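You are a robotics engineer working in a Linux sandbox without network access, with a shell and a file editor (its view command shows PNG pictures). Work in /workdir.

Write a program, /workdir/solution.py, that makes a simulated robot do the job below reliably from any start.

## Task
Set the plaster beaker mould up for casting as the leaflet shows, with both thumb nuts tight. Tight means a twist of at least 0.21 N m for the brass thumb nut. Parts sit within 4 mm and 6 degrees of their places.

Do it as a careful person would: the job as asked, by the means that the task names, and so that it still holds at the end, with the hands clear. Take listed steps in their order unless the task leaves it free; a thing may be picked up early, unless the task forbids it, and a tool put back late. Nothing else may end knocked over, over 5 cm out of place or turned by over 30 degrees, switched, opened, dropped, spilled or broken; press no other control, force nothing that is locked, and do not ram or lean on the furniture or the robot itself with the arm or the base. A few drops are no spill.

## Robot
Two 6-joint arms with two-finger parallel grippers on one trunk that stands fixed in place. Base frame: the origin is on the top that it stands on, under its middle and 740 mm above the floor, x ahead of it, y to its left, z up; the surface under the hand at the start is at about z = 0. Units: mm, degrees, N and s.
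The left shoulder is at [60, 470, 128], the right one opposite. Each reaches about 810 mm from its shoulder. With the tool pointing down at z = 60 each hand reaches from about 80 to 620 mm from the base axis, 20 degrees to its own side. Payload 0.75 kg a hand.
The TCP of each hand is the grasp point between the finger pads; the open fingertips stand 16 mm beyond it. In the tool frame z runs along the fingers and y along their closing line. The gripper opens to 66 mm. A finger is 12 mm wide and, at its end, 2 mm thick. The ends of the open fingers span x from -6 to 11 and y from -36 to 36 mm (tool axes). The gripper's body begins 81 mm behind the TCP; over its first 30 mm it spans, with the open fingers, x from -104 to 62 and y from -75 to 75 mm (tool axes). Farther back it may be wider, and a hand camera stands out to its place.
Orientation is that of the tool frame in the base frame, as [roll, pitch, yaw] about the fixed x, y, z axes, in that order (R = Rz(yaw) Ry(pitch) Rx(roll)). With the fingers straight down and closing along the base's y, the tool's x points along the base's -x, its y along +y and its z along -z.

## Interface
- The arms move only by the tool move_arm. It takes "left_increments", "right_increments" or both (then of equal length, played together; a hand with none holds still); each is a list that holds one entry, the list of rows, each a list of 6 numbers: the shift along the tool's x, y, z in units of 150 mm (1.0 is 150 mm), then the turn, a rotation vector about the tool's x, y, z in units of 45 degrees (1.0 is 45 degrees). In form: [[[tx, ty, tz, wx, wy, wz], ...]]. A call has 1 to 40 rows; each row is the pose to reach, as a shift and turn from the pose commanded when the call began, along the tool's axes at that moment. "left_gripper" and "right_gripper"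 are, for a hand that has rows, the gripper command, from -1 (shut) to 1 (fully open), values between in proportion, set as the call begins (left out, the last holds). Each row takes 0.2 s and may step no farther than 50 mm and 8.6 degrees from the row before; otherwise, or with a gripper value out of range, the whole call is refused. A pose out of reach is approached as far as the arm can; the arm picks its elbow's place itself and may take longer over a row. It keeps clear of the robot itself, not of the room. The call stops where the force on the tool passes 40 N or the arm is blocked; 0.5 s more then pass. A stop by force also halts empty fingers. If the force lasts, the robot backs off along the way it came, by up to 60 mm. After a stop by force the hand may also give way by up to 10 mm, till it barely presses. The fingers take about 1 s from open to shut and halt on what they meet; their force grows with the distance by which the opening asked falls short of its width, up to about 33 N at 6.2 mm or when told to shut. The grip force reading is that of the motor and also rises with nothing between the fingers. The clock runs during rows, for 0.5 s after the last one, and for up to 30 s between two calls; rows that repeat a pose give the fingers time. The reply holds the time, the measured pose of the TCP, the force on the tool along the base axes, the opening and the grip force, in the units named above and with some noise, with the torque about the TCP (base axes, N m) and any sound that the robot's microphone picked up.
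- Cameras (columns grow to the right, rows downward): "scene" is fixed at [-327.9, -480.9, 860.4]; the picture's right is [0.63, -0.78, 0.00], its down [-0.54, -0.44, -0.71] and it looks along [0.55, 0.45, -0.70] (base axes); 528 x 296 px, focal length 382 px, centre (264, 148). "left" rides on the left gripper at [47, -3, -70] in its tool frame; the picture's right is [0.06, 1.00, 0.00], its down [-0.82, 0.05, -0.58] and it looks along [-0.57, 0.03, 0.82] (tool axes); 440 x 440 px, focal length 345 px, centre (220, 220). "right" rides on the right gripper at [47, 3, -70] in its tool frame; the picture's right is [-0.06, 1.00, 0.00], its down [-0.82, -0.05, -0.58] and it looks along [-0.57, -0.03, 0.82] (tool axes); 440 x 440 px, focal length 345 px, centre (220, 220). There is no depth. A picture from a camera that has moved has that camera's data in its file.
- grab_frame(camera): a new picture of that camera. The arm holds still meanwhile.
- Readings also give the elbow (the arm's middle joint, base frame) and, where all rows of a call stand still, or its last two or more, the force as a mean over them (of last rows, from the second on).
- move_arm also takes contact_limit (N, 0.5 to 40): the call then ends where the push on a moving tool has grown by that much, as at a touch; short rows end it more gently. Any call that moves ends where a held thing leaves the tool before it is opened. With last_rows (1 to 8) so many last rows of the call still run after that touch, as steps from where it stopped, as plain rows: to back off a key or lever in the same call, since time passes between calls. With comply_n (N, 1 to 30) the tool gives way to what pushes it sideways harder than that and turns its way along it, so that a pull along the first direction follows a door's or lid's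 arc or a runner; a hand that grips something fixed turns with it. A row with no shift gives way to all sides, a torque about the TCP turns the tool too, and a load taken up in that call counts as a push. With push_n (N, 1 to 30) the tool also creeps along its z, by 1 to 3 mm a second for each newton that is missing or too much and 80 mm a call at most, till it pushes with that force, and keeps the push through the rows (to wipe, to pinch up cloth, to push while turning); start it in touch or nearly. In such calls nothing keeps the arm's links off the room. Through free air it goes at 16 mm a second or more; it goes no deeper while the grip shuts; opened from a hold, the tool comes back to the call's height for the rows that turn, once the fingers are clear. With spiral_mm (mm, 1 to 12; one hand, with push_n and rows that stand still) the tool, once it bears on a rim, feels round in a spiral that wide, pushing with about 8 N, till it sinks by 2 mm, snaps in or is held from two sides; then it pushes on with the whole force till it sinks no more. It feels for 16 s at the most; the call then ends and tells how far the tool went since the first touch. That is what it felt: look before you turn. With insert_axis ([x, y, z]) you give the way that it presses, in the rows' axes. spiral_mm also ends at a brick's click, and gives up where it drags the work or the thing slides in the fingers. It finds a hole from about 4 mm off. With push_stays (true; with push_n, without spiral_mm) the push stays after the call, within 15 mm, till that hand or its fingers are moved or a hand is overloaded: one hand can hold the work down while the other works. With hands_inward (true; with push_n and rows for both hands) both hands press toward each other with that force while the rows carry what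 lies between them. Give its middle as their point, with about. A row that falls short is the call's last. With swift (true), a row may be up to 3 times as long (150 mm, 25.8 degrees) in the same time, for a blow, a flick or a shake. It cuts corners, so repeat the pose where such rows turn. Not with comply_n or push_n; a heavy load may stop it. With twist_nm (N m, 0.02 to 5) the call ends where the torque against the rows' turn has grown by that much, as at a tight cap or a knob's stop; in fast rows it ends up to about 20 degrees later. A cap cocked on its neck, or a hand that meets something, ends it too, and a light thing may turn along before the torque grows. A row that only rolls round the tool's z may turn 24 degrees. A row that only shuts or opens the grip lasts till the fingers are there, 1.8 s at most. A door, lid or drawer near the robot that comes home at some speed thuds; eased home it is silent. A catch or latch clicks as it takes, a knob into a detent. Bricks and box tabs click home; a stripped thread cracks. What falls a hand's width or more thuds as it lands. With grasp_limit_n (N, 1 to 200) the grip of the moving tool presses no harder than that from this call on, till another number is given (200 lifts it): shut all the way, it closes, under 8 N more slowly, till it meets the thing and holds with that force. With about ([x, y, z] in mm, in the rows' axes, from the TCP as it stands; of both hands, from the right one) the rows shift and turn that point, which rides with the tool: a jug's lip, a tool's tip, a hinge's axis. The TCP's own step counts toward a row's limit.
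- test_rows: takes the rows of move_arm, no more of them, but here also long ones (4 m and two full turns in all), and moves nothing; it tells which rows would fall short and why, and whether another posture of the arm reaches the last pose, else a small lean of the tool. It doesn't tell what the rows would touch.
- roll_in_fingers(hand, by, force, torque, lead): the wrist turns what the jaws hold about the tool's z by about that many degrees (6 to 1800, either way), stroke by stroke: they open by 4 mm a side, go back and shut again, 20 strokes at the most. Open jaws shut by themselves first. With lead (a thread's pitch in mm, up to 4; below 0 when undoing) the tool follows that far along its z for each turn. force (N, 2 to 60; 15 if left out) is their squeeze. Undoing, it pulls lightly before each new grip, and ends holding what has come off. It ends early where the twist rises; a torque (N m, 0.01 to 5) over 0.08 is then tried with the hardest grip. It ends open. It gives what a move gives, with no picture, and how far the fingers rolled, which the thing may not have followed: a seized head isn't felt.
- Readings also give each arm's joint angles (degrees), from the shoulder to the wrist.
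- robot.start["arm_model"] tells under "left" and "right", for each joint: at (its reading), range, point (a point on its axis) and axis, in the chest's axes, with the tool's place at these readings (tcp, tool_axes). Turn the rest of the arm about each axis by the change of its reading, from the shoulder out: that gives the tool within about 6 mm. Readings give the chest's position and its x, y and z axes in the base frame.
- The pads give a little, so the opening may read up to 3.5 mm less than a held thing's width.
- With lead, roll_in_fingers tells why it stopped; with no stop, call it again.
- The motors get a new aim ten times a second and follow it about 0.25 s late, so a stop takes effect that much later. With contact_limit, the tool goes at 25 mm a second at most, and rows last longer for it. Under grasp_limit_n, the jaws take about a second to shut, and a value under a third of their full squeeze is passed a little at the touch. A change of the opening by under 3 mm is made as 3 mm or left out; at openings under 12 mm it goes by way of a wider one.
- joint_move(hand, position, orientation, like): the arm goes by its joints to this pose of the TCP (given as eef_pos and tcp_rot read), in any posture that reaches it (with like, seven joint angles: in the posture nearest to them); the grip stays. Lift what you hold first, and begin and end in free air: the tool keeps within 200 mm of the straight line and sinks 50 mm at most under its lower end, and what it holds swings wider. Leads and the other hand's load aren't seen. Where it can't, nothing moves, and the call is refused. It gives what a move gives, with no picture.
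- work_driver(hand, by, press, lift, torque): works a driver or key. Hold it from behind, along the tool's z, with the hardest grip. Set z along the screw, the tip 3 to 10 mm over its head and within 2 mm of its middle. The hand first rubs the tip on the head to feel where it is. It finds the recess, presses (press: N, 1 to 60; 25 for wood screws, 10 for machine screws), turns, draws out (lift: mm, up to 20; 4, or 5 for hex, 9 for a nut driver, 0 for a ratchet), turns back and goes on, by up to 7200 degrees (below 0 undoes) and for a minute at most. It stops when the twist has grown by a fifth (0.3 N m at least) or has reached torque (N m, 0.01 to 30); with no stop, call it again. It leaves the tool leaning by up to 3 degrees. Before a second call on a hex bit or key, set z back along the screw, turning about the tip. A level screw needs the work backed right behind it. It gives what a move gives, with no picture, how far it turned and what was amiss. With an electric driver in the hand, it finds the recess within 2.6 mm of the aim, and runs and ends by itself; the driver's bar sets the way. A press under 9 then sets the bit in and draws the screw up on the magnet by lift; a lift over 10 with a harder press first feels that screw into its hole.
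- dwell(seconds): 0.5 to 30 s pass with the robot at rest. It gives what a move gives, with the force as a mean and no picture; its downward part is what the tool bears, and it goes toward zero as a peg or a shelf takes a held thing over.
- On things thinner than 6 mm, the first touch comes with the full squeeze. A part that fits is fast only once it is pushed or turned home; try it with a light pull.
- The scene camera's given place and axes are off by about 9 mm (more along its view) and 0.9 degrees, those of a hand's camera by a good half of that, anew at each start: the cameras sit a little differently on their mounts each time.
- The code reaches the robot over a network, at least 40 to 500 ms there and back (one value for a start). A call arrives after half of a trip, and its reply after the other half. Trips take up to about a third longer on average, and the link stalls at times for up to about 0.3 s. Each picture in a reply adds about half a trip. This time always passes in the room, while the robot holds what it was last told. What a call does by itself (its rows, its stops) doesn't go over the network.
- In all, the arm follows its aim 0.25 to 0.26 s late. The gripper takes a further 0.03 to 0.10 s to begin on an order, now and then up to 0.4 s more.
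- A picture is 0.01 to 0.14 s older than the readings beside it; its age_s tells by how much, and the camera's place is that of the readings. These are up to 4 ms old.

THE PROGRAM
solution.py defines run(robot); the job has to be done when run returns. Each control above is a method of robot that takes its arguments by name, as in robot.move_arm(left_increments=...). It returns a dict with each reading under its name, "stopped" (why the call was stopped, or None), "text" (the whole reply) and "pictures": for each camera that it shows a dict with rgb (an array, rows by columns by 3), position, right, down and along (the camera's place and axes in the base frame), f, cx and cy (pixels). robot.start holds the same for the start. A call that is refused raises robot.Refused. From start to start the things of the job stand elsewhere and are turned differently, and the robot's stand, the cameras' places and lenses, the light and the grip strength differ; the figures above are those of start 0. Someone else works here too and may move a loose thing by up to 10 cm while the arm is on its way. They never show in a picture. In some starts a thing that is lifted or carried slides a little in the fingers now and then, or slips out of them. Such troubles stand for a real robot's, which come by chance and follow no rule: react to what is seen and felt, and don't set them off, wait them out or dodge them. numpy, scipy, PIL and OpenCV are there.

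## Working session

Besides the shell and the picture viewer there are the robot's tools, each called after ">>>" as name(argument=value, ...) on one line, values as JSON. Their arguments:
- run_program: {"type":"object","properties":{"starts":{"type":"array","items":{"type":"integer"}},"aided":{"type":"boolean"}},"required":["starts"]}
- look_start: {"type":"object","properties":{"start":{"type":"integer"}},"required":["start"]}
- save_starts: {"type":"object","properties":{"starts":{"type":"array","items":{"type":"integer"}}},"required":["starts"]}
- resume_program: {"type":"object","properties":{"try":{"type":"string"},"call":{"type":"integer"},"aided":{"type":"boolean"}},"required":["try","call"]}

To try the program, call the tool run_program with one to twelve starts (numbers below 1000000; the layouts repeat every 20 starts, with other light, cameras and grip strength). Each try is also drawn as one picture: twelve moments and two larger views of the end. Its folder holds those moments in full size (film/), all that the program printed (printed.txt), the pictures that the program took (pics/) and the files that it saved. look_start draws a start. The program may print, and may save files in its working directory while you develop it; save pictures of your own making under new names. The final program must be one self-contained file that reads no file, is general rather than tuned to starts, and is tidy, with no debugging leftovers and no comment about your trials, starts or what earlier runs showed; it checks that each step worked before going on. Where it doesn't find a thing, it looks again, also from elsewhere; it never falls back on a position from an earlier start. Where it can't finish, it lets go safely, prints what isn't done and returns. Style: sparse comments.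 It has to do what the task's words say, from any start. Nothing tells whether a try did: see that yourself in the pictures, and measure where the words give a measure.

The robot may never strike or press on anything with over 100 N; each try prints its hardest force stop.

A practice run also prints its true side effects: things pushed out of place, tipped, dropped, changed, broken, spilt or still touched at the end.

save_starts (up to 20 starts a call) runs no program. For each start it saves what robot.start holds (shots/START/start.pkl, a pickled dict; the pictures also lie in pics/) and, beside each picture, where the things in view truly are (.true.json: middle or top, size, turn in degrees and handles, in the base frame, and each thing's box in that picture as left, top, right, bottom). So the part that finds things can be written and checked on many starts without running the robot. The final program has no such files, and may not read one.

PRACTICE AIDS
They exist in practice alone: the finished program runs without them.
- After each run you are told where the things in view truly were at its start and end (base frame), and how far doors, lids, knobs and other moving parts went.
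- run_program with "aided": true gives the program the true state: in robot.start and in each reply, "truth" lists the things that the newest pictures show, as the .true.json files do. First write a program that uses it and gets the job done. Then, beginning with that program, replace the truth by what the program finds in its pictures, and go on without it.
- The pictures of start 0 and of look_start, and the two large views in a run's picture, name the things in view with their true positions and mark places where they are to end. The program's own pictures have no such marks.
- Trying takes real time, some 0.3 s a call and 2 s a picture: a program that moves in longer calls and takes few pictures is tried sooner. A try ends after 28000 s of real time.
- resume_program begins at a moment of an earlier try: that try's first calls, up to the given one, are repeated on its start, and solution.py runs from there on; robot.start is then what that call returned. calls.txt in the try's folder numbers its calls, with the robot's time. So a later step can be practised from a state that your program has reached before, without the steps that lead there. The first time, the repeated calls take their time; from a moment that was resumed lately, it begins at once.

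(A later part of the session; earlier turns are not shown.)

View /workdir/v/a.png

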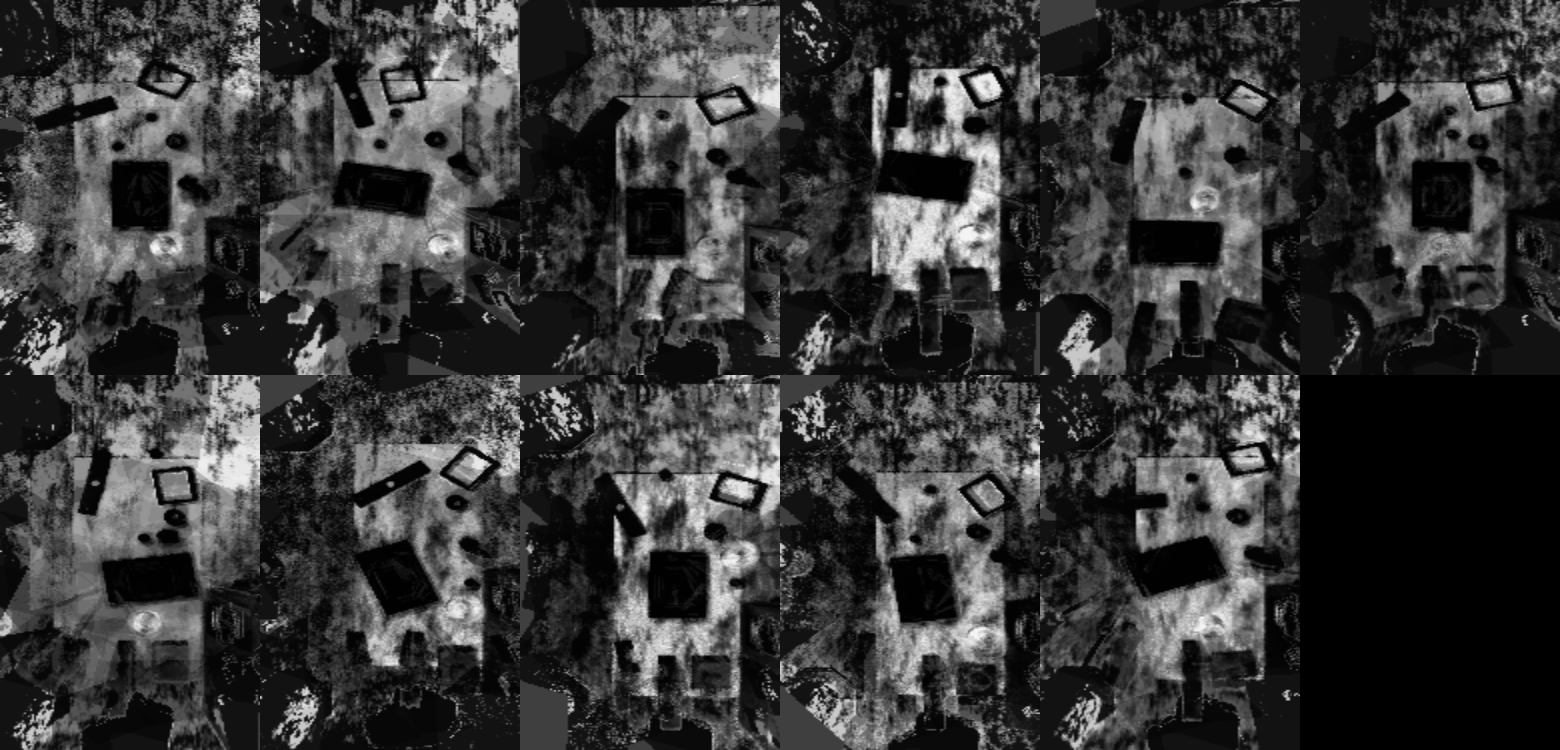

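```bash
cd /workdir && wc -l src/*.py dev/*.py && cat src/a_geometry.py src/b_shapes.py
```

```text
   82 src/a_geometry.py
  157 src/b_shapes.py
  219 src/c_vision.py
   84 src/d_arm.py
  102 src/e_hand.py
  129 src/f_bench.py
   55 dev/base0.py
   69 dev/base1.py
   12 dev/cal.py
   16 dev/find.py
  161 dev/fit0.py
   17 dev/lead.py
   74 dev/lib.py
   16 dev/mont.py
   19 dev/rec.py
   18 dev/t_noise.py
   56 dev/t_survey.py
 1286 total
"""Sets the plaster beaker mould up in the leaflet's order. Units: mm, degrees, N, N m."""
from copy import copy
from functools import cached_property
from itertools import product

import cv2
import numpy as np
from numpy.linalg import inv, norm
from scipy.spatial.transform import Rotation

UP = np.array([0.0, 0.0, 1.0])


class Trouble(Exception):
    """A step did not work."""


# ---------------------------------------------------------------- poses

def pose(position=(0, 0, 0), turn=(0, 0, 0)):
    position, turn = np.broadcast_arrays(np.array(position, float), np.radians(turn))
    T = np.zeros(position.shape[:-1] + (4, 4))
    T[..., :3, :3] = Rotation.from_rotvec(turn.reshape(-1, 3).copy()).as_matrix().reshape(turn.shape + (3,))
    T[..., :3, 3] = position
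    T[..., 3, 3] = 1
    return T


def spin(axis, degrees):
    a = np.radians(degrees)
    i, j = (axis + 1) % 3, (axis + 2) % 3
    T = np.zeros(np.shape(a) + (4, 4))
    T[..., axis, axis] = T[..., 3, 3] = 1
    T[..., i, i] = T[..., j, j] = np.cos(a)
    T[..., j, i], T[..., i, j] = np.sin(a), -np.sin(a)
    return T


def nudge(x):
    x = np.asarray(x, float)
    return pose(x[..., :3], x[..., 3:])


def between(A, B):
    """The shift and turn that take pose A to pose B, in A's axes."""
    D = inv(A) @ B
    turn = Rotation.from_matrix(D[..., :3, :3].reshape(-1, 3, 3)).as_rotvec(degrees=True)
    return np.concatenate([D[..., :3, 3], turn.reshape(D.shape[:-2] + (3,))], -1)


def apply(T, points):
    return np.asarray(points) @ np.swapaxes(T[..., :3, :3], -1, -2) + T[..., None, :3, 3]


def point(T, p):
    return T[..., :3, :3] @ np.asarray(p, float) + T[..., :3, 3]


def raised(T, height):
    return pose((0, 0, height)) @ T


def unit(v):
    return v / (norm(v, axis=-1, keepdims=True) + 1e-9)


def heading(T):
    return np.degrees(np.arctan2(T[..., 1, 0], T[..., 0, 0]))


def tilt(T):
    return np.degrees(np.arccos(np.clip(T[..., 2, 2], -1, 1)))


def camera_pose(picture):
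    axes = np.array([picture["right"], picture["down"], picture["along"]]).T
    return pose(picture["position"], Rotation.from_matrix(axes).as_rotvec(degrees=True))


DOWN = spin(1, 180)


# ---------------------------------------------------------------- shapes

class Box:
    def __init__(self, x, y, z):
        self.lo, self.hi = np.array([sorted(s) if np.ndim(s) else (-s, s) for s in (x, y, z)], float).T

    def distance(self, p):
        d = np.maximum(self.lo - p, p - self.hi)
        return norm(np.maximum(d, 0), axis=-1) + np.minimum(d.max(-1), 0)

    def crossing(self, p, ray, inset):
        a, b = (self.lo + inset - p) / (ray + 1e-12), (self.hi - inset - p) / (ray + 1e-12)
        return np.minimum(a, b).max(-1), np.maximum(a, b).min(-1)

    def edges(self):
        corners = np.array(list(product(*zip(self.lo, self.hi))))
        return [line(corners[i], corners[i | bit]) for i in range(8) for bit in (1, 2, 4) if not i & bit]

    def outline(self, eye):
        return []


class Round:
    """An upright cylinder, or a cone if the radius at the top is given."""

    def __init__(self, radius, z, x=0.0, top=None):
        self.r0, self.r1 = radius, radius if top is None else top
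        self.z0, self.z1 = z
        self.x = x
        wide = max(self.r0, self.r1)
        self.lo, self.hi = np.array([x - wide, -wide, self.z0]), np.array([x + wide, wide, self.z1])

    def radius(self, z):
        return self.r0 + (self.r1 - self.r0) * (z - self.z0) / (self.z1 - self.z0)

    def distance(self, p):
        z = p[..., 2]
        a = np.hypot(p[..., 0] - self.x, p[..., 1]) - self.radius(np.clip(z, self.z0, self.z1))
        b = np.maximum(self.z0 - z, z - self.z1)
        return np.hypot(np.maximum(a, 0), np.maximum(b, 0)) + np.minimum(np.maximum(a, b), 0)

    def crossing(self, p, ray, inset):
        o, d = p[:, :2] - (self.x, 0), ray[:, :2]
        dd = (d * d).sum(1) + 1e-12
        middle = -(o * d).sum(1) / dd
        half = np.sqrt(np.maximum(middle ** 2 - ((o * o).sum(1) - (min(self.r0, self.r1) - inset) ** 2) / dd, 0))
        a, b = (np.array([[self.z0 + inset], [self.z1 - inset]]) - p[:, 2]) / (ray[:, 2] + 1e-12)
        return np.maximum(middle - half, np.minimum(a, b)), np.minimum(middle + half, np.maximum(a, b))

    def edges(self):
        return [circle(self.r0, self.z0, self.x), circle(self.r1, self.z1, self.x)]

    def outline(self, eye):
        c = self.radius(eye[2]) / (np.hypot(eye[0] - self.x, eye[1]) + 1e-9)
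        if abs(c) >= 1:
            return []
        sides = np.arctan2(eye[1], eye[0] - self.x) + np.arccos(c) * np.array([-1, 1])
        return [line(*[(self.x + r * np.cos(a), r * np.sin(a), z) for r, z in ((self.r0, self.z0), (self.r1, self.z1))])
                for a in sides]


def line(a, b, spacing=2.0):
    """Edge samples, as rows of position and direction."""
    a, b = np.array(a, float), np.array(b, float)
    n = int(np.clip(norm(b - a) / spacing, 2, 80))
    along = np.arange(1, n)[:, None] / n
    return np.hstack([a + along * (b - a), np.tile(unit(b - a), (n - 1, 1))])


def circle(radius, z, x=0.0):
    a = np.linspace(0, 2 * np.pi, int(max(24, 3.2 * radius)), endpoint=False) + 0.05
    return np.c_[x + radius * np.cos(a), radius * np.sin(a), z + 0 * a, -np.sin(a), np.cos(a), 0 * a]


class Shape:
    def __init__(self, colour, solids, holes=(), lines=()):
        self.colour, self.solids, self.holes = colour, solids, holes
        self.lo, self.hi = np.min([s.lo for s in solids], 0), np.max([s.hi for s in solids], 0)
        self.middle, self.size = (self.lo + self.hi) / 2, norm(self.hi - self.lo)
        creases = np.vstack([e for s in [*solids, *holes] for e in s.edges()] + list(lines))
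        _, first = np.unique(creases[:, :3].round(1), axis=0, return_index=True)
        creases = creases[np.sort(first)]
        self.creases = creases[abs(self.distance(creases[:, :3])) < 0.05]

    @cached_property
    def inner(self):
        """Points spread evenly through the body."""
        p = np.random.default_rng(0).uniform(self.lo, self.hi, (12000, 3))
        p = p[self.distance(p) < -1]
        gap, chosen = norm(p - self.middle, axis=1) + 1e3, []
        for _ in range(48):
            chosen.append(p[gap.argmax()])
            gap = np.minimum(gap, norm(p - chosen[-1], axis=1))
        return np.array(chosen)

    def distance(self, p):
        d = np.min([s.distance(p) for s in self.solids], 0)
        for hole in self.holes:
            d = np.maximum(d, hole.r0 - np.hypot(p[..., 0] - hole.x, p[..., 1]) if isinstance(hole, Round)
                           else (hole.hi[:2] - abs(p[..., :2])).min(-1))
        return d

    def hides(self, p, eye, inset=0.3):
        ray, length = unit(eye - p), norm(eye - p, axis=1)
        gaps = [hole.crossing(p, ray, -inset) for hole in self.holes]
        hidden = np.zeros(len(p), bool)
        for solid in self.solids:
            a, b = solid.crossing(p, ray, inset)
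            a, b = np.maximum(a, 0), np.minimum(b, length)
            hit = b > a
            for c, d in gaps:
                hit &= (c > a + 1e-6) | (d < b - 1e-6)
            hidden |= hit
        return hidden

    def edges(self, eye):
        edges = np.vstack([self.creases] + [e for s in self.solids for e in s.outline(eye)])
        return edges[~self.hides(edges[:, :3], eye)]


BOARD_TOP, STUD_X, STUD_TOP = 12.0, 88.0, 178.0
SIDES = (-1, 1)

PLATE = Shape("blue", [Box(109.6, 69.6, (0, 19.8))]
              + [Box(39.6, (46.5 * s, 51.2 * s), (19.8, 27.6)) for s in SIDES]
              + [Box((56.5 * s, 61.2 * s), 29.6, (19.8, 27.6)) for s in SIDES])
BASE = Shape("blue", PLATE.solids + [Round(7.9, (19.8, 145), STUD_X * s) for s in SIDES]
             + [Round(3.9, (145, STUD_TOP - 0.8), STUD_X * s) for s in SIDES])
BASE.inner = PLATE.inner
FOOT = Shape("white", [Box(54, 44, (0, 20)), Round(25, (20, 33), top=23)])
HALF = Shape("white", [Box(54, (0.3, 44), (0, 48)), Box(49, (0.3, 39), (48, 75))],
             [Round(26, (0, 75))], [line((26 * s, 0.3, 0), (26 * s, 0.3, 75)) for s in SIDES])
HOOP = Shape("red", [Box(56, 46, (0, 18))], [Box(50.2, 40.2, (0, 18))])
COLLAR = Shape("pink", [Round(24, (0, 10)), Round(35, (10, 32))], [Round(16, (0, 32))])
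BAR = Shape("wood", [Box(105, 22, (0, 12))],
            [Round(12.3, (0, 12))] + [Round(4.7, (0, 12), STUD_X * s) for s in SIDES])
NUT = Shape("brass", [Round(9, (0, 6)), Round(14.6, (6, 17))], [Round(4, (0, 17))])
RING = Shape("wood", [Round(24, (0, 24))], [Round(13.3, (0, 24))])
FUNNEL = Shape("green", [Round(11, (0, 20)), Round(15.5, (20, 24)), Round(15.5, (24, 42), top=28), Round(28, (42, 54))],
               lines=[circle(26, 54)])
LEAFLET = Shape("white", [Box((0, 3), 210, (0, 297))])
LEAFLET.inner = LEAFLET.inner * (1, 1, 0.45)
BOARD = Shape("board", [Box(160, 370, (0, BOARD_TOP))])


class Thing:
    def __init__(self, shape, where):
        self.shape, self.pose = shape, where

    @property
    def middle(self):
        return point(self.pose, self.shape.middle)

    def distance(self, p):
        return self.shape.distance(apply(inv(self.pose), p))
```

```bash
cd /workdir && cat src/c_vision.py
```

```text
# ---------------------------------------------------------------- pictures

DIRECTIONS, PIXEL_DOUBT = 8, 1.5
GROUND = np.array([130.0, 116.0, 94.0], np.float32)
FINGER_TIP, WIDEST = 16.0, 66.0
# Outline of the finger on the +y side with the grip shut, in the tool frame.
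FINGER_LINES = [((-2.3, 0.2, 16), (-16.7, 4.2, -24)), ((-2.3, 0.2, 16), (7.8, 0.2, 16)), ((7.8, 2, 16), (13, 13.2, -10))]


class Fingers:
    """The fingers' outline as the hand's own camera sees it."""

    colour = None

    def __init__(self, width):
        one = np.vstack([line(a, b, 1.0) for a, b in FINGER_LINES]) + (0, width / 2, 0, 0, 0, 0)
        self.lines = np.vstack([one, one * (1, -1, 1, 1, -1, 1)])

    def edges(self, eye):
        return self.lines


def step(value, start, end):
    return np.clip((value - start) / (end - start), 0, 1)


class View:
    def __init__(self, arm, picture):
        self.arm, self.width = arm, arm.width
        self.joints = arm.inverse(camera_pose(picture) @ inv(arm.given_mount))
        self.rgb = np.asarray(picture["rgb"], np.float32)
        self.focal, self.centre = picture["f"], np.array([picture["cx"], picture["cy"]]) - 0.5
        self.last = np.array(self.rgb.shape[1::-1]) - 1

    @property
    def camera(self):
        return self.arm.camera(self.joints)

    def pixels(self, p):
        return p[..., :2] / np.maximum(p[..., 2:], 1) * self.focal + self.centre

    def index(self, pixels):
        u = np.clip(pixels + 0.5, 0, self.last).astype(np.intp)
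        return u[..., 1], u[..., 0]

    @cached_property
    def frame(self):
        return np.pad(np.ones(self.last[::-1] - 5, bool), 3)

    @cached_property
    def free(self):
        """Pixels that the fingers don't cover."""
        covered = np.zeros(self.frame.shape, np.uint8)
        corners = np.vstack([np.reshape(FINGER_LINES, (-1, 3)), [(-22, 4, -42), (-22, 24, -42), (25, 21, -40)]])
        for side in SIDES:
            p = apply(inv(self.arm.mount()), (corners + (0, self.width / 2, 0)) * (1, side, 1))
            cv2.fillConvexPoly(covered, cv2.convexHull(self.pixels(p).round().astype(np.int32)), 1)
        return self.frame & (cv2.dilate(covered, np.ones((11, 11))) == 0)

    @cached_property
    def chamfer(self):
        """For each direction, the distance to the nearest edge that runs that way."""
        level = cv2.GaussianBlur(np.log(self.rgb + 20), (0, 0), 0.9)
        gx, gy = cv2.Sobel(level, -1, 1, 0) / 8, cv2.Sobel(level, -1, 0, 1) / 8
        best = (gx * gx + gy * gy).argmax(2)[..., None]
        gx, gy = np.take_along_axis(gx, best, 2)[..., 0], np.take_along_axis(gy, best, 2)[..., 0]
        edge = (cv2.Canny(np.int16(gx * 2000), np.int16(gy * 2000), 50, 110, L2gradient=True) > 0) & self.free
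        way = np.arctan2(gx, -gy) / np.pi * DIRECTIONS
        maps = []
        for k in range(DIRECTIONS):
            alike = abs((way - k + DIRECTIONS / 2) % DIRECTIONS - DIRECTIONS / 2) < 1
            maps.append(cv2.distanceTransform(np.uint8(~(edge & alike)), cv2.DIST_L2, 3))
        return np.uint8(np.minimum(maps, 60) * 4)

    @cached_property
    def colours(self):
        """For each material, how much each pixel looks like it."""
        r, g, b = np.moveaxis(np.log(cv2.GaussianBlur(self.rgb, (0, 0), 1) * self.arm.balance + 6), 2, 0)
        red, blue, light = r - g, b - g, g - np.log(GROUND[1])
        return {
            "blue": step(blue - red, 0.15, 0.35) * step(blue, 0.03, 0.15),
            "white": step(abs(red + 0.04), 0.12, 0.08) * step(abs(blue + 0.08), 0.2, 0.12) * step(light, -1.2, 0.45),
            "pink": step(abs(red - 0.15), 0.11, 0.07) * step(red + 0.55 * blue, -0.01, 0.02) * step(light, -0.6, 0.45),
            "wood": step(abs(red - 0.26), 0.115, 0.08) * step(abs(blue + 0.52), 0.28, 0.2),
            "brass": step(abs(red - 0.2), 0.35, 0.22) * step(blue - 0.5 * light, -0.62, -0.82),
            "board": step(abs(red - 0.1), 0.1, 0.06) * step(red + 0.62 * blue, -0.03, -0.005),
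            "red": step(red, 0.4, 0.6) * step(red + blue, 0.3, 0.48),
            "green": step(red, -0.2, -0.4) * step(blue, -0.1, -0.25),
        }

    def likeness(self, shape, T):
        if shape.colour is None:
            return 0.0
        at = self.index(self.pixels(apply(T, shape.inner)))
        return np.where(self.free[at], self.colours[shape.colour][at], 0.6).mean(-1)

    def visible(self, shape, T, screens=(), most=260):
        """Edge samples of a shape at pose T that show; screens may hide them. All poses are in the camera's frame."""
        edges = shape.edges(inv(T)[:3, 3])
        p = apply(T, edges[:, :3])
        shown = (self.frame if isinstance(shape, Fingers) else self.free)[self.index(self.pixels(p))] & (p[:, 2] > 20)
        for other, where in screens:
            back = inv(where)
            shown[shown] = ~other.hides(apply(back, p[shown]), back[:3, 3], -0.7)
        edges = edges[shown]
        return edges[np.linspace(0, len(edges) - 1, min(most, len(edges))).astype(int)]

    def closeness(self, edges, T, blur):
        """How near the picture's edges lie to the samples (0 to 1), for many poses T."""
        R = np.swapaxes(T[:, :3, :3], 1, 2).astype(np.float32)
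        p, d = np.float32(edges[:, :3]) @ R + np.float32(T[:, None, :3, 3]), np.float32(edges[:, 3:]) @ R
        way = np.arctan2(d[..., 1] * p[..., 2] - p[..., 1] * d[..., 2], d[..., 0] * p[..., 2] - p[..., 0] * d[..., 2])
        at = self.index(self.pixels(p))
        gap = self.chamfer[(np.rint(way * (DIRECTIONS / np.pi)).astype(np.intp) % DIRECTIONS, *at)]
        worth = 1 / (1 + (np.arange(256, dtype=np.float32) / 4 / blur) ** 2)
        return np.where(self.free[at], worth[gap], 0.3).mean(1)

    def match(self, edges, T, reach):
        """For each sample, the picture's edge across it: place, normal and weight."""
        u = self.pixels(apply(T, edges[:, :3]))
        along = unit(self.pixels(apply(T, edges[:, :3] + 0.5 * edges[:, 3:])) - u)
        across = along[:, ::-1] * (-1, 1)
        s = np.arange(-reach - 1, reach + 1.1, 0.5)
        grid = u[:, None, None] + s[:, None, None] * across[:, None, None] \
            + np.arange(-2, 3)[:, None] * along[:, None, None]
        grid = np.float32(grid).reshape(len(u), -1, 2)
        strip = cv2.remap(self.rgb, grid, None, cv2.INTER_CUBIC, borderMode=cv2.BORDER_REPLICATE)
        strip = strip.reshape(len(u), len(s), 5, 3).mean(2)
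        slope = norm(strip[:, 2:] - strip[:, :-2], axis=2) / (strip.mean((1, 2))[:, None] + 30)
        a, b, c, s = slope[:, :-2], slope[:, 1:-1], slope[:, 2:], s[2:-2]
        merit = ((b >= c) & (b > a)) * 0.6 * np.tanh(b / 0.6) * np.exp(-1.2 * (s / reach) ** 2)
        at = np.arange(len(u)), merit.argmax(1)
        found = s[at[1]] + 0.5 * np.clip(0.5 * (a - c)[at] / ((a - 2 * b + c)[at] - 1e-9), -0.5, 0.5)
        return u + found[:, None] * across, across, step(merit[at], 0.025, 0.1)


class Sighting:
    """A shape's edges matched in one view."""

    def __init__(self, view, shape, T, reach, screens=()):
        self.view, self.reach = view, reach
        edges = view.visible(shape, T, screens)
        self.points, self.count = edges[:, :3], len(edges)
        self.place, self.across, self.weight = \
            view.match(edges, T, reach) if len(edges) else (np.zeros((0, 2)), np.zeros((0, 2)), np.zeros(0))

    def misses(self, T):
        p = apply(T, self.points)
        scale = np.maximum(1, 170 / np.maximum(p[:, 2], 20))
        return ((self.view.pixels(p) - self.place) * self.across).sum(1), p, scale

    def support(self, T):
        miss, _, scale = self.misses(T)
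        return float((self.weight * (abs(miss) < scale)).sum())

    def equations(self, T):
        """Normal equations for a nudge of T."""
        miss, p, scale = self.misses(T)
        slope = np.c_[self.across, -(self.across * p[:, :2]).sum(1) / p[:, 2]] * (self.view.focal / p[:, 2:])
        slope = slope @ T[:3, :3]
        J = np.hstack([slope, np.radians(np.cross(self.points, slope))])
        w = self.weight / (1 + (miss / np.maximum(0.45 * self.reach, 0.8 * scale)) ** 2) ** 2 / scale ** 2
        return J.T @ (J * w[:, None]), J.T @ (w * miss)


class Fit:
    """The pose, near a guess with the given covariance, at which a shape's edges lie best on those in the views.

    Screens are things that may hide it.
    """

    def __init__(self, shape, views, guess, doubt, screens=()):
        self.shape, self.guess, self.x = shape, guess, np.zeros(6)
        self.doubt = np.diag(np.square(doubt, dtype=float)) if np.ndim(doubt) == 1 else doubt
        self.views = [(view, back, [(s.shape, back @ s.pose) for s in screens])
                      for view, back in ((view, inv(view.camera)) for view in views)]

    @property
    def pose(self):
        return self.guess @ nudge(self.x)

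    @property
    def quality(self):
        alike = np.mean([view.likeness(self.shape, back @ self.pose) for view, back, _ in self.views])
        return self.support * min(1, 0.4 + alike)

    def samples(self, most):
        return [view.visible(self.shape, back @ self.pose, screens, most) for view, back, screens in self.views]

    def explore(self, rounds=7, tries=240, seed=0):
        random = np.random.default_rng(seed)
        cover, stiffness = self.doubt, inv(self.doubt)
        for k, blur in enumerate(np.geomspace(7, 1.5, rounds)):
            if k % 4 == 0:
                samples = self.samples(110)
            x = np.vstack([self.x, random.multivariate_normal(self.x, cover, tries, method="cholesky")])
            poses, merit = self.guess @ nudge(x), -0.004 * (x @ stiffness * x).sum(1)
            for (view, back, _), edges in zip(self.views, samples):
                if len(edges):
                    merit += (view.closeness(edges, back @ poses, blur) + 0.5 * view.likeness(self.shape, back @ poses)) \
                        * len(edges) / sum(map(len, samples))
            elite = x[np.argsort(-merit)[:tries // 12]]
            self.x, self.merit, cover = elite[0], merit.max(), 0.8 * np.cov(elite.T) + 0.08 * cover
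        return self

    def adjust(self, reaches=(4, 3, 2, 2)):
        stiffness = PIXEL_DOUBT ** 2 * inv(self.doubt)
        for reach in reaches:
            seen = [(Sighting(view, self.shape, back @ self.pose, reach, screens), back)
                    for view, back, screens in self.views]
            for _ in range(3):
                H, g = map(sum, zip(*[sighting.equations(back @ self.pose) for sighting, back in seen]))
                self.x = self.x - np.linalg.solve(H + stiffness, g + stiffness @ self.x)
        self.certainty = H / PIXEL_DOUBT ** 2
        self.count = sum(sighting.count for sighting, _ in seen)
        self.support = sum(sighting.support(back @ self.pose) for sighting, back in seen) / (self.count + 5)
        return self
```

```bash
cd /workdir && cat src/d_arm.py src/e_hand.py
```

```text
# ---------------------------------------------------------------- arms

class Arm:
    """One arm's geometry. Joints are waist, shoulder, elbow, forearm roll, wrist and tool roll."""

    # Joint offsets, camera mount, sag of shoulder and elbow, the arm's own mount.
    ERROR_SPREAD = [1, 0.6, 0.6, 3, 2.5, 2.5, 4, 4, 6, 0.5, 0.5, 0.5, 0.3, 0.3, 4, 4, 3, 0.3, 0.3, 0.1]
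    LOWEST = np.array([-150, -70, 26, -80, 15, -164])
    HIGHEST = np.array([150, 63, 160, 80, 118, 164])

    def __init__(self, side, start):
        self.side = side
        model = start["arm_model"][side]
        _, shoulder, _, elbow, _, wrist, _ = np.array(model["point"], float)
        self.shoulder = shoulder + start["chest position"]
        self.upper, self.fore, self.hand = norm(elbow - shoulder), norm(wrist - elbow), norm(model["tcp"] - wrist)
        self.crook = np.degrees(np.arccos(unit(elbow - shoulder)[2])) - model["at"][1]
        self.errors = np.zeros(len(self.ERROR_SPREAD))
        self.read(start)
        self.given_mount = inv(self.forward(self.joints)) @ camera_pose(start["pictures"][side])
        self.balance = np.ones(3, np.float32)

    def read(self, reply):
        side = self.side
        turn = Rotation.from_euler("xyz", reply[side + "_tcp_rot"], degrees=True).as_rotvec(degrees=True)
        self.joints = self.inverse(pose(reply[side + "_eef_pos"], turn))
        self.angles = [float(a) for a in reply[side + "_joint angles"]]
        self.width = float(reply[side + "_width"])
        self.force = np.array(reply.get(side + "_mean force", reply[side + "_wrist_force"]), float)
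        self.torque = np.array(reply[side + "_torque"], float)

    def links(self, q):
        q = np.moveaxis(np.asarray(q, float), -1, 0)
        waist = spin(2, q[0])
        elbow = self.shoulder + (waist @ spin(1, q[1] + self.crook))[..., :3, 2] * self.upper
        T = waist @ spin(1, q[1] + q[2])
        wrist = elbow + T[..., :3, 2] * self.fore
        T = T @ spin(2, q[3]) @ spin(1, q[4]) @ spin(2, q[5])
        T[..., :3, 3] = wrist + T[..., :3, 2] * self.hand
        return elbow, wrist, T

    def forward(self, q):
        return self.links(q)[2]

    def inverse(self, T):
        w = T[..., :3, 3] - self.hand * T[..., :3, 2] - self.shoulder
        span = norm(w, axis=-1)
        waist = np.degrees(np.arctan2(w[..., 1], w[..., 0]))
        slant = np.arccos(w[..., 2] / span)
        upper, fore = (np.degrees(slant + s * np.arccos(np.clip((a * a + span ** 2 - b * b) / (2 * a * span), -1, 1)))
                       for s, a, b in ((-1, self.upper, self.fore), (1, self.fore, self.upper)))
        M = np.swapaxes(spin(2, waist) @ spin(1, fore), -1, -2) @ T
        hand = np.degrees([np.arctan2(M[..., 1, 2], M[..., 0, 2]), np.arccos(np.clip(M[..., 2, 2], -1, 1)),
                           np.arctan2(M[..., 2, 1], -M[..., 2, 0])])
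        return np.stack([waist, upper - self.crook, fore - upper + self.crook, *hand], -1)

    def misreading(self, q, errors):
        upper, fore = np.sin(np.radians(q[..., 1] + self.crook)), np.sin(np.radians(q[..., 1] + q[..., 2]))
        return errors[..., :6] + (errors[..., 12] * (upper + 0.7 * fore - 1))[..., None] * np.eye(6)[1] \
            + (errors[..., 13] * (fore - 1))[..., None] * np.eye(6)[2]

    def mount(self, errors=None):
        return self.given_mount @ nudge((self.errors if errors is None else errors)[..., 6:12])

    def stand(self, errors):
        return pose(self.shoulder) @ nudge(errors[..., 14:]) @ pose(-self.shoulder)

    def tool(self, q=None, errors=None):
        """Where the tool truly is at the joint readings q."""
        q, errors = self.joints if q is None else q, self.errors if errors is None else errors
        return self.stand(errors) @ self.forward(q + self.misreading(q, errors))

    def camera(self, q, errors=None):
        return self.tool(q, errors) @ self.mount(errors)

    def solve(self, T):
        """The joint readings at which the tool truly is at T."""
        q = self.inverse(inv(self.stand(self.errors)) @ T)
        return q - self.misreading(q, self.errors)

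    def reaches(self, q):
        return ((q >= self.LOWEST) & (q <= self.HIGHEST)).all(-1)


class Stopped(Trouble):
    """A move ended before its end."""


def blend(A, B, shares):
    return A @ nudge(np.asarray(shares)[:, None] * between(A, B))


def eased(steps):
    t = np.arange(1, steps + 1) / steps
    return t * t * (3 - 2 * t) * 0.8 + 0.2 * t


class Hand(Arm):
    """Moves one arm. Its joints sag, and stick until the command leads them by a certain angle."""

    def __init__(self, robot, side):
        super().__init__(side, robot.start)
        self.robot, self.other = robot, None
        self.aim, self.aim_known = self.forward(self.joints), False
        self.learnt = np.zeros((2, 6))

    def lead(self, q, way):
        """How far the command has to lie from the joints q to move them that way."""
        load = np.sin(np.radians(q[..., 1:2] + self.crook)) * np.eye(6)[1]
        sag, stick = (0, 0.76, 0.3, 0, 0.05, 0) + 1.2 * load, (0.18, 0.8, 0.35, 0.1, 0.2, 0.2) + 0.5 * load
        return self.learnt[0] - sag + way * (stick + self.learnt[1])

    def call(self, control, **arguments):
        reply = getattr(self.robot, control)(**arguments)
        self.read(reply)
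        self.other.read(reply)
        return reply

    def take_aim(self):
        """Makes the commanded pose known, in free air."""
        T = self.forward(self.joints + self.lead(self.joints, 0))
        self.call("joint_move", hand=self.side, position=T[:3, 3].tolist(), like=self.angles,
                  orientation=Rotation.from_matrix(T[:3, :3]).as_euler("xyz", degrees=True).tolist())
        self.aim, self.aim_known = T, True

    def play(self, aims, opening=None, **options):
        if opening is not None:
            options[self.side + "_gripper"] = float(np.clip(opening / WIDEST * 2 - 1, -1, 1))
        rows = []
        for A, B in zip([self.aim, *aims], aims):
            change = between(A, B)
            steps = int(max(norm(change[:3]) / 48, norm(change[3:]) / 8.3)) + 1
            rows += list(blend(A, B, np.arange(1, steps + 1) / steps))
        for chunk in np.array_split(np.array(rows), (len(rows) + 20) // 21):
            options[self.side + "_increments"] = [(between(self.aim, chunk) / np.repeat([150, 45], 3)).tolist()]
            reply = self.call("move_arm", **options)
            self.aim = chunk[-1]
            if reply["stopped"] or "out of reach" in reply["text"]:
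                for hand in (self, self.other):
                    hand.aim, hand.aim_known = hand.forward(hand.joints), False
                raise Stopped(reply["stopped"] or "out of reach")

    def follow(self, path, **options):
        """Goes through a list of joint readings."""
        path = np.vstack([self.joints, path])
        ways = np.sign(np.diff(path, axis=0))
        ways = np.vstack([ways[0], ways])
        before = self.inverse(self.aim)
        commands = np.where(np.ptp(path, axis=0) > 0.03, path + self.lead(path, ways), before)
        slack = abs(commands[0] - before).max() > 0.8
        rest = norm(np.ptp(path, axis=0)) > 3
        self.play(self.forward([*commands[0 if slack else 1:], *[commands[-1]] * int(rest)]), **options)
        moved = abs(path[-1] - path[max(0, len(path) - 3)]) > 0.03
        surprise = np.clip(path[-1] - self.joints, -0.5, 0.5) * moved
        self.learnt[0] = self.learnt[0] * (0.7 if rest else 1) + 0.3 * surprise
        self.learnt[1] = np.clip(self.learnt[1] + 0.08 * surprise * ways[-1], -0.1, 0.5)

    def swing(self, q, pace=40, **options):
        """Goes straight by the joints."""
        T = self.forward(np.linspace(self.joints, q, 9))
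        change = between(T[:-1], T[1:])
        length = np.maximum(norm(change[:, :3], axis=1), 5 * norm(change[:, 3:], axis=1)).sum()
        self.follow(self.joints + eased(int(1.3 * length / pace) + 2)[:, None] * (q - self.joints), **options)

    def slide(self, T, pace=15, **options):
        """Goes along a straight line to the true pose T."""
        change = between(self.tool(), T)
        steps = int(1.3 * max(norm(change[:3]), 2 * norm(change[3:])) / pace) + 1
        self.follow(self.solve(blend(self.tool(), T, eased(steps))), **options)

    def trim(self, T, tip, within=0.4):
        """Brings the tool's point tip over its place at the pose T; the wrist alone does the last bit."""
        for _ in range(6):
            miss = between(self.tool() @ pose(tip), T @ pose(tip))
            if norm(miss[:2]) < within and abs(miss[2]) < 2 and abs(miss[5]) < 0.2:
                return
            if norm(miss[:2]) > 2 or abs(miss[2]) > 2:
                self.slide(T)
                continue
            slope = between(self.tool() @ pose(tip), self.tool(self.joints + np.eye(6)[3:]) @ pose(tip))
            self.follow(self.joints + np.r_[0, 0, 0, np.linalg.solve(slope[:, [0, 1, 5]].T, miss[[0, 1, 5]])])

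    def look(self):
        return View(self, self.robot.grab_frame(camera=self.side)["pictures"][self.side])
```

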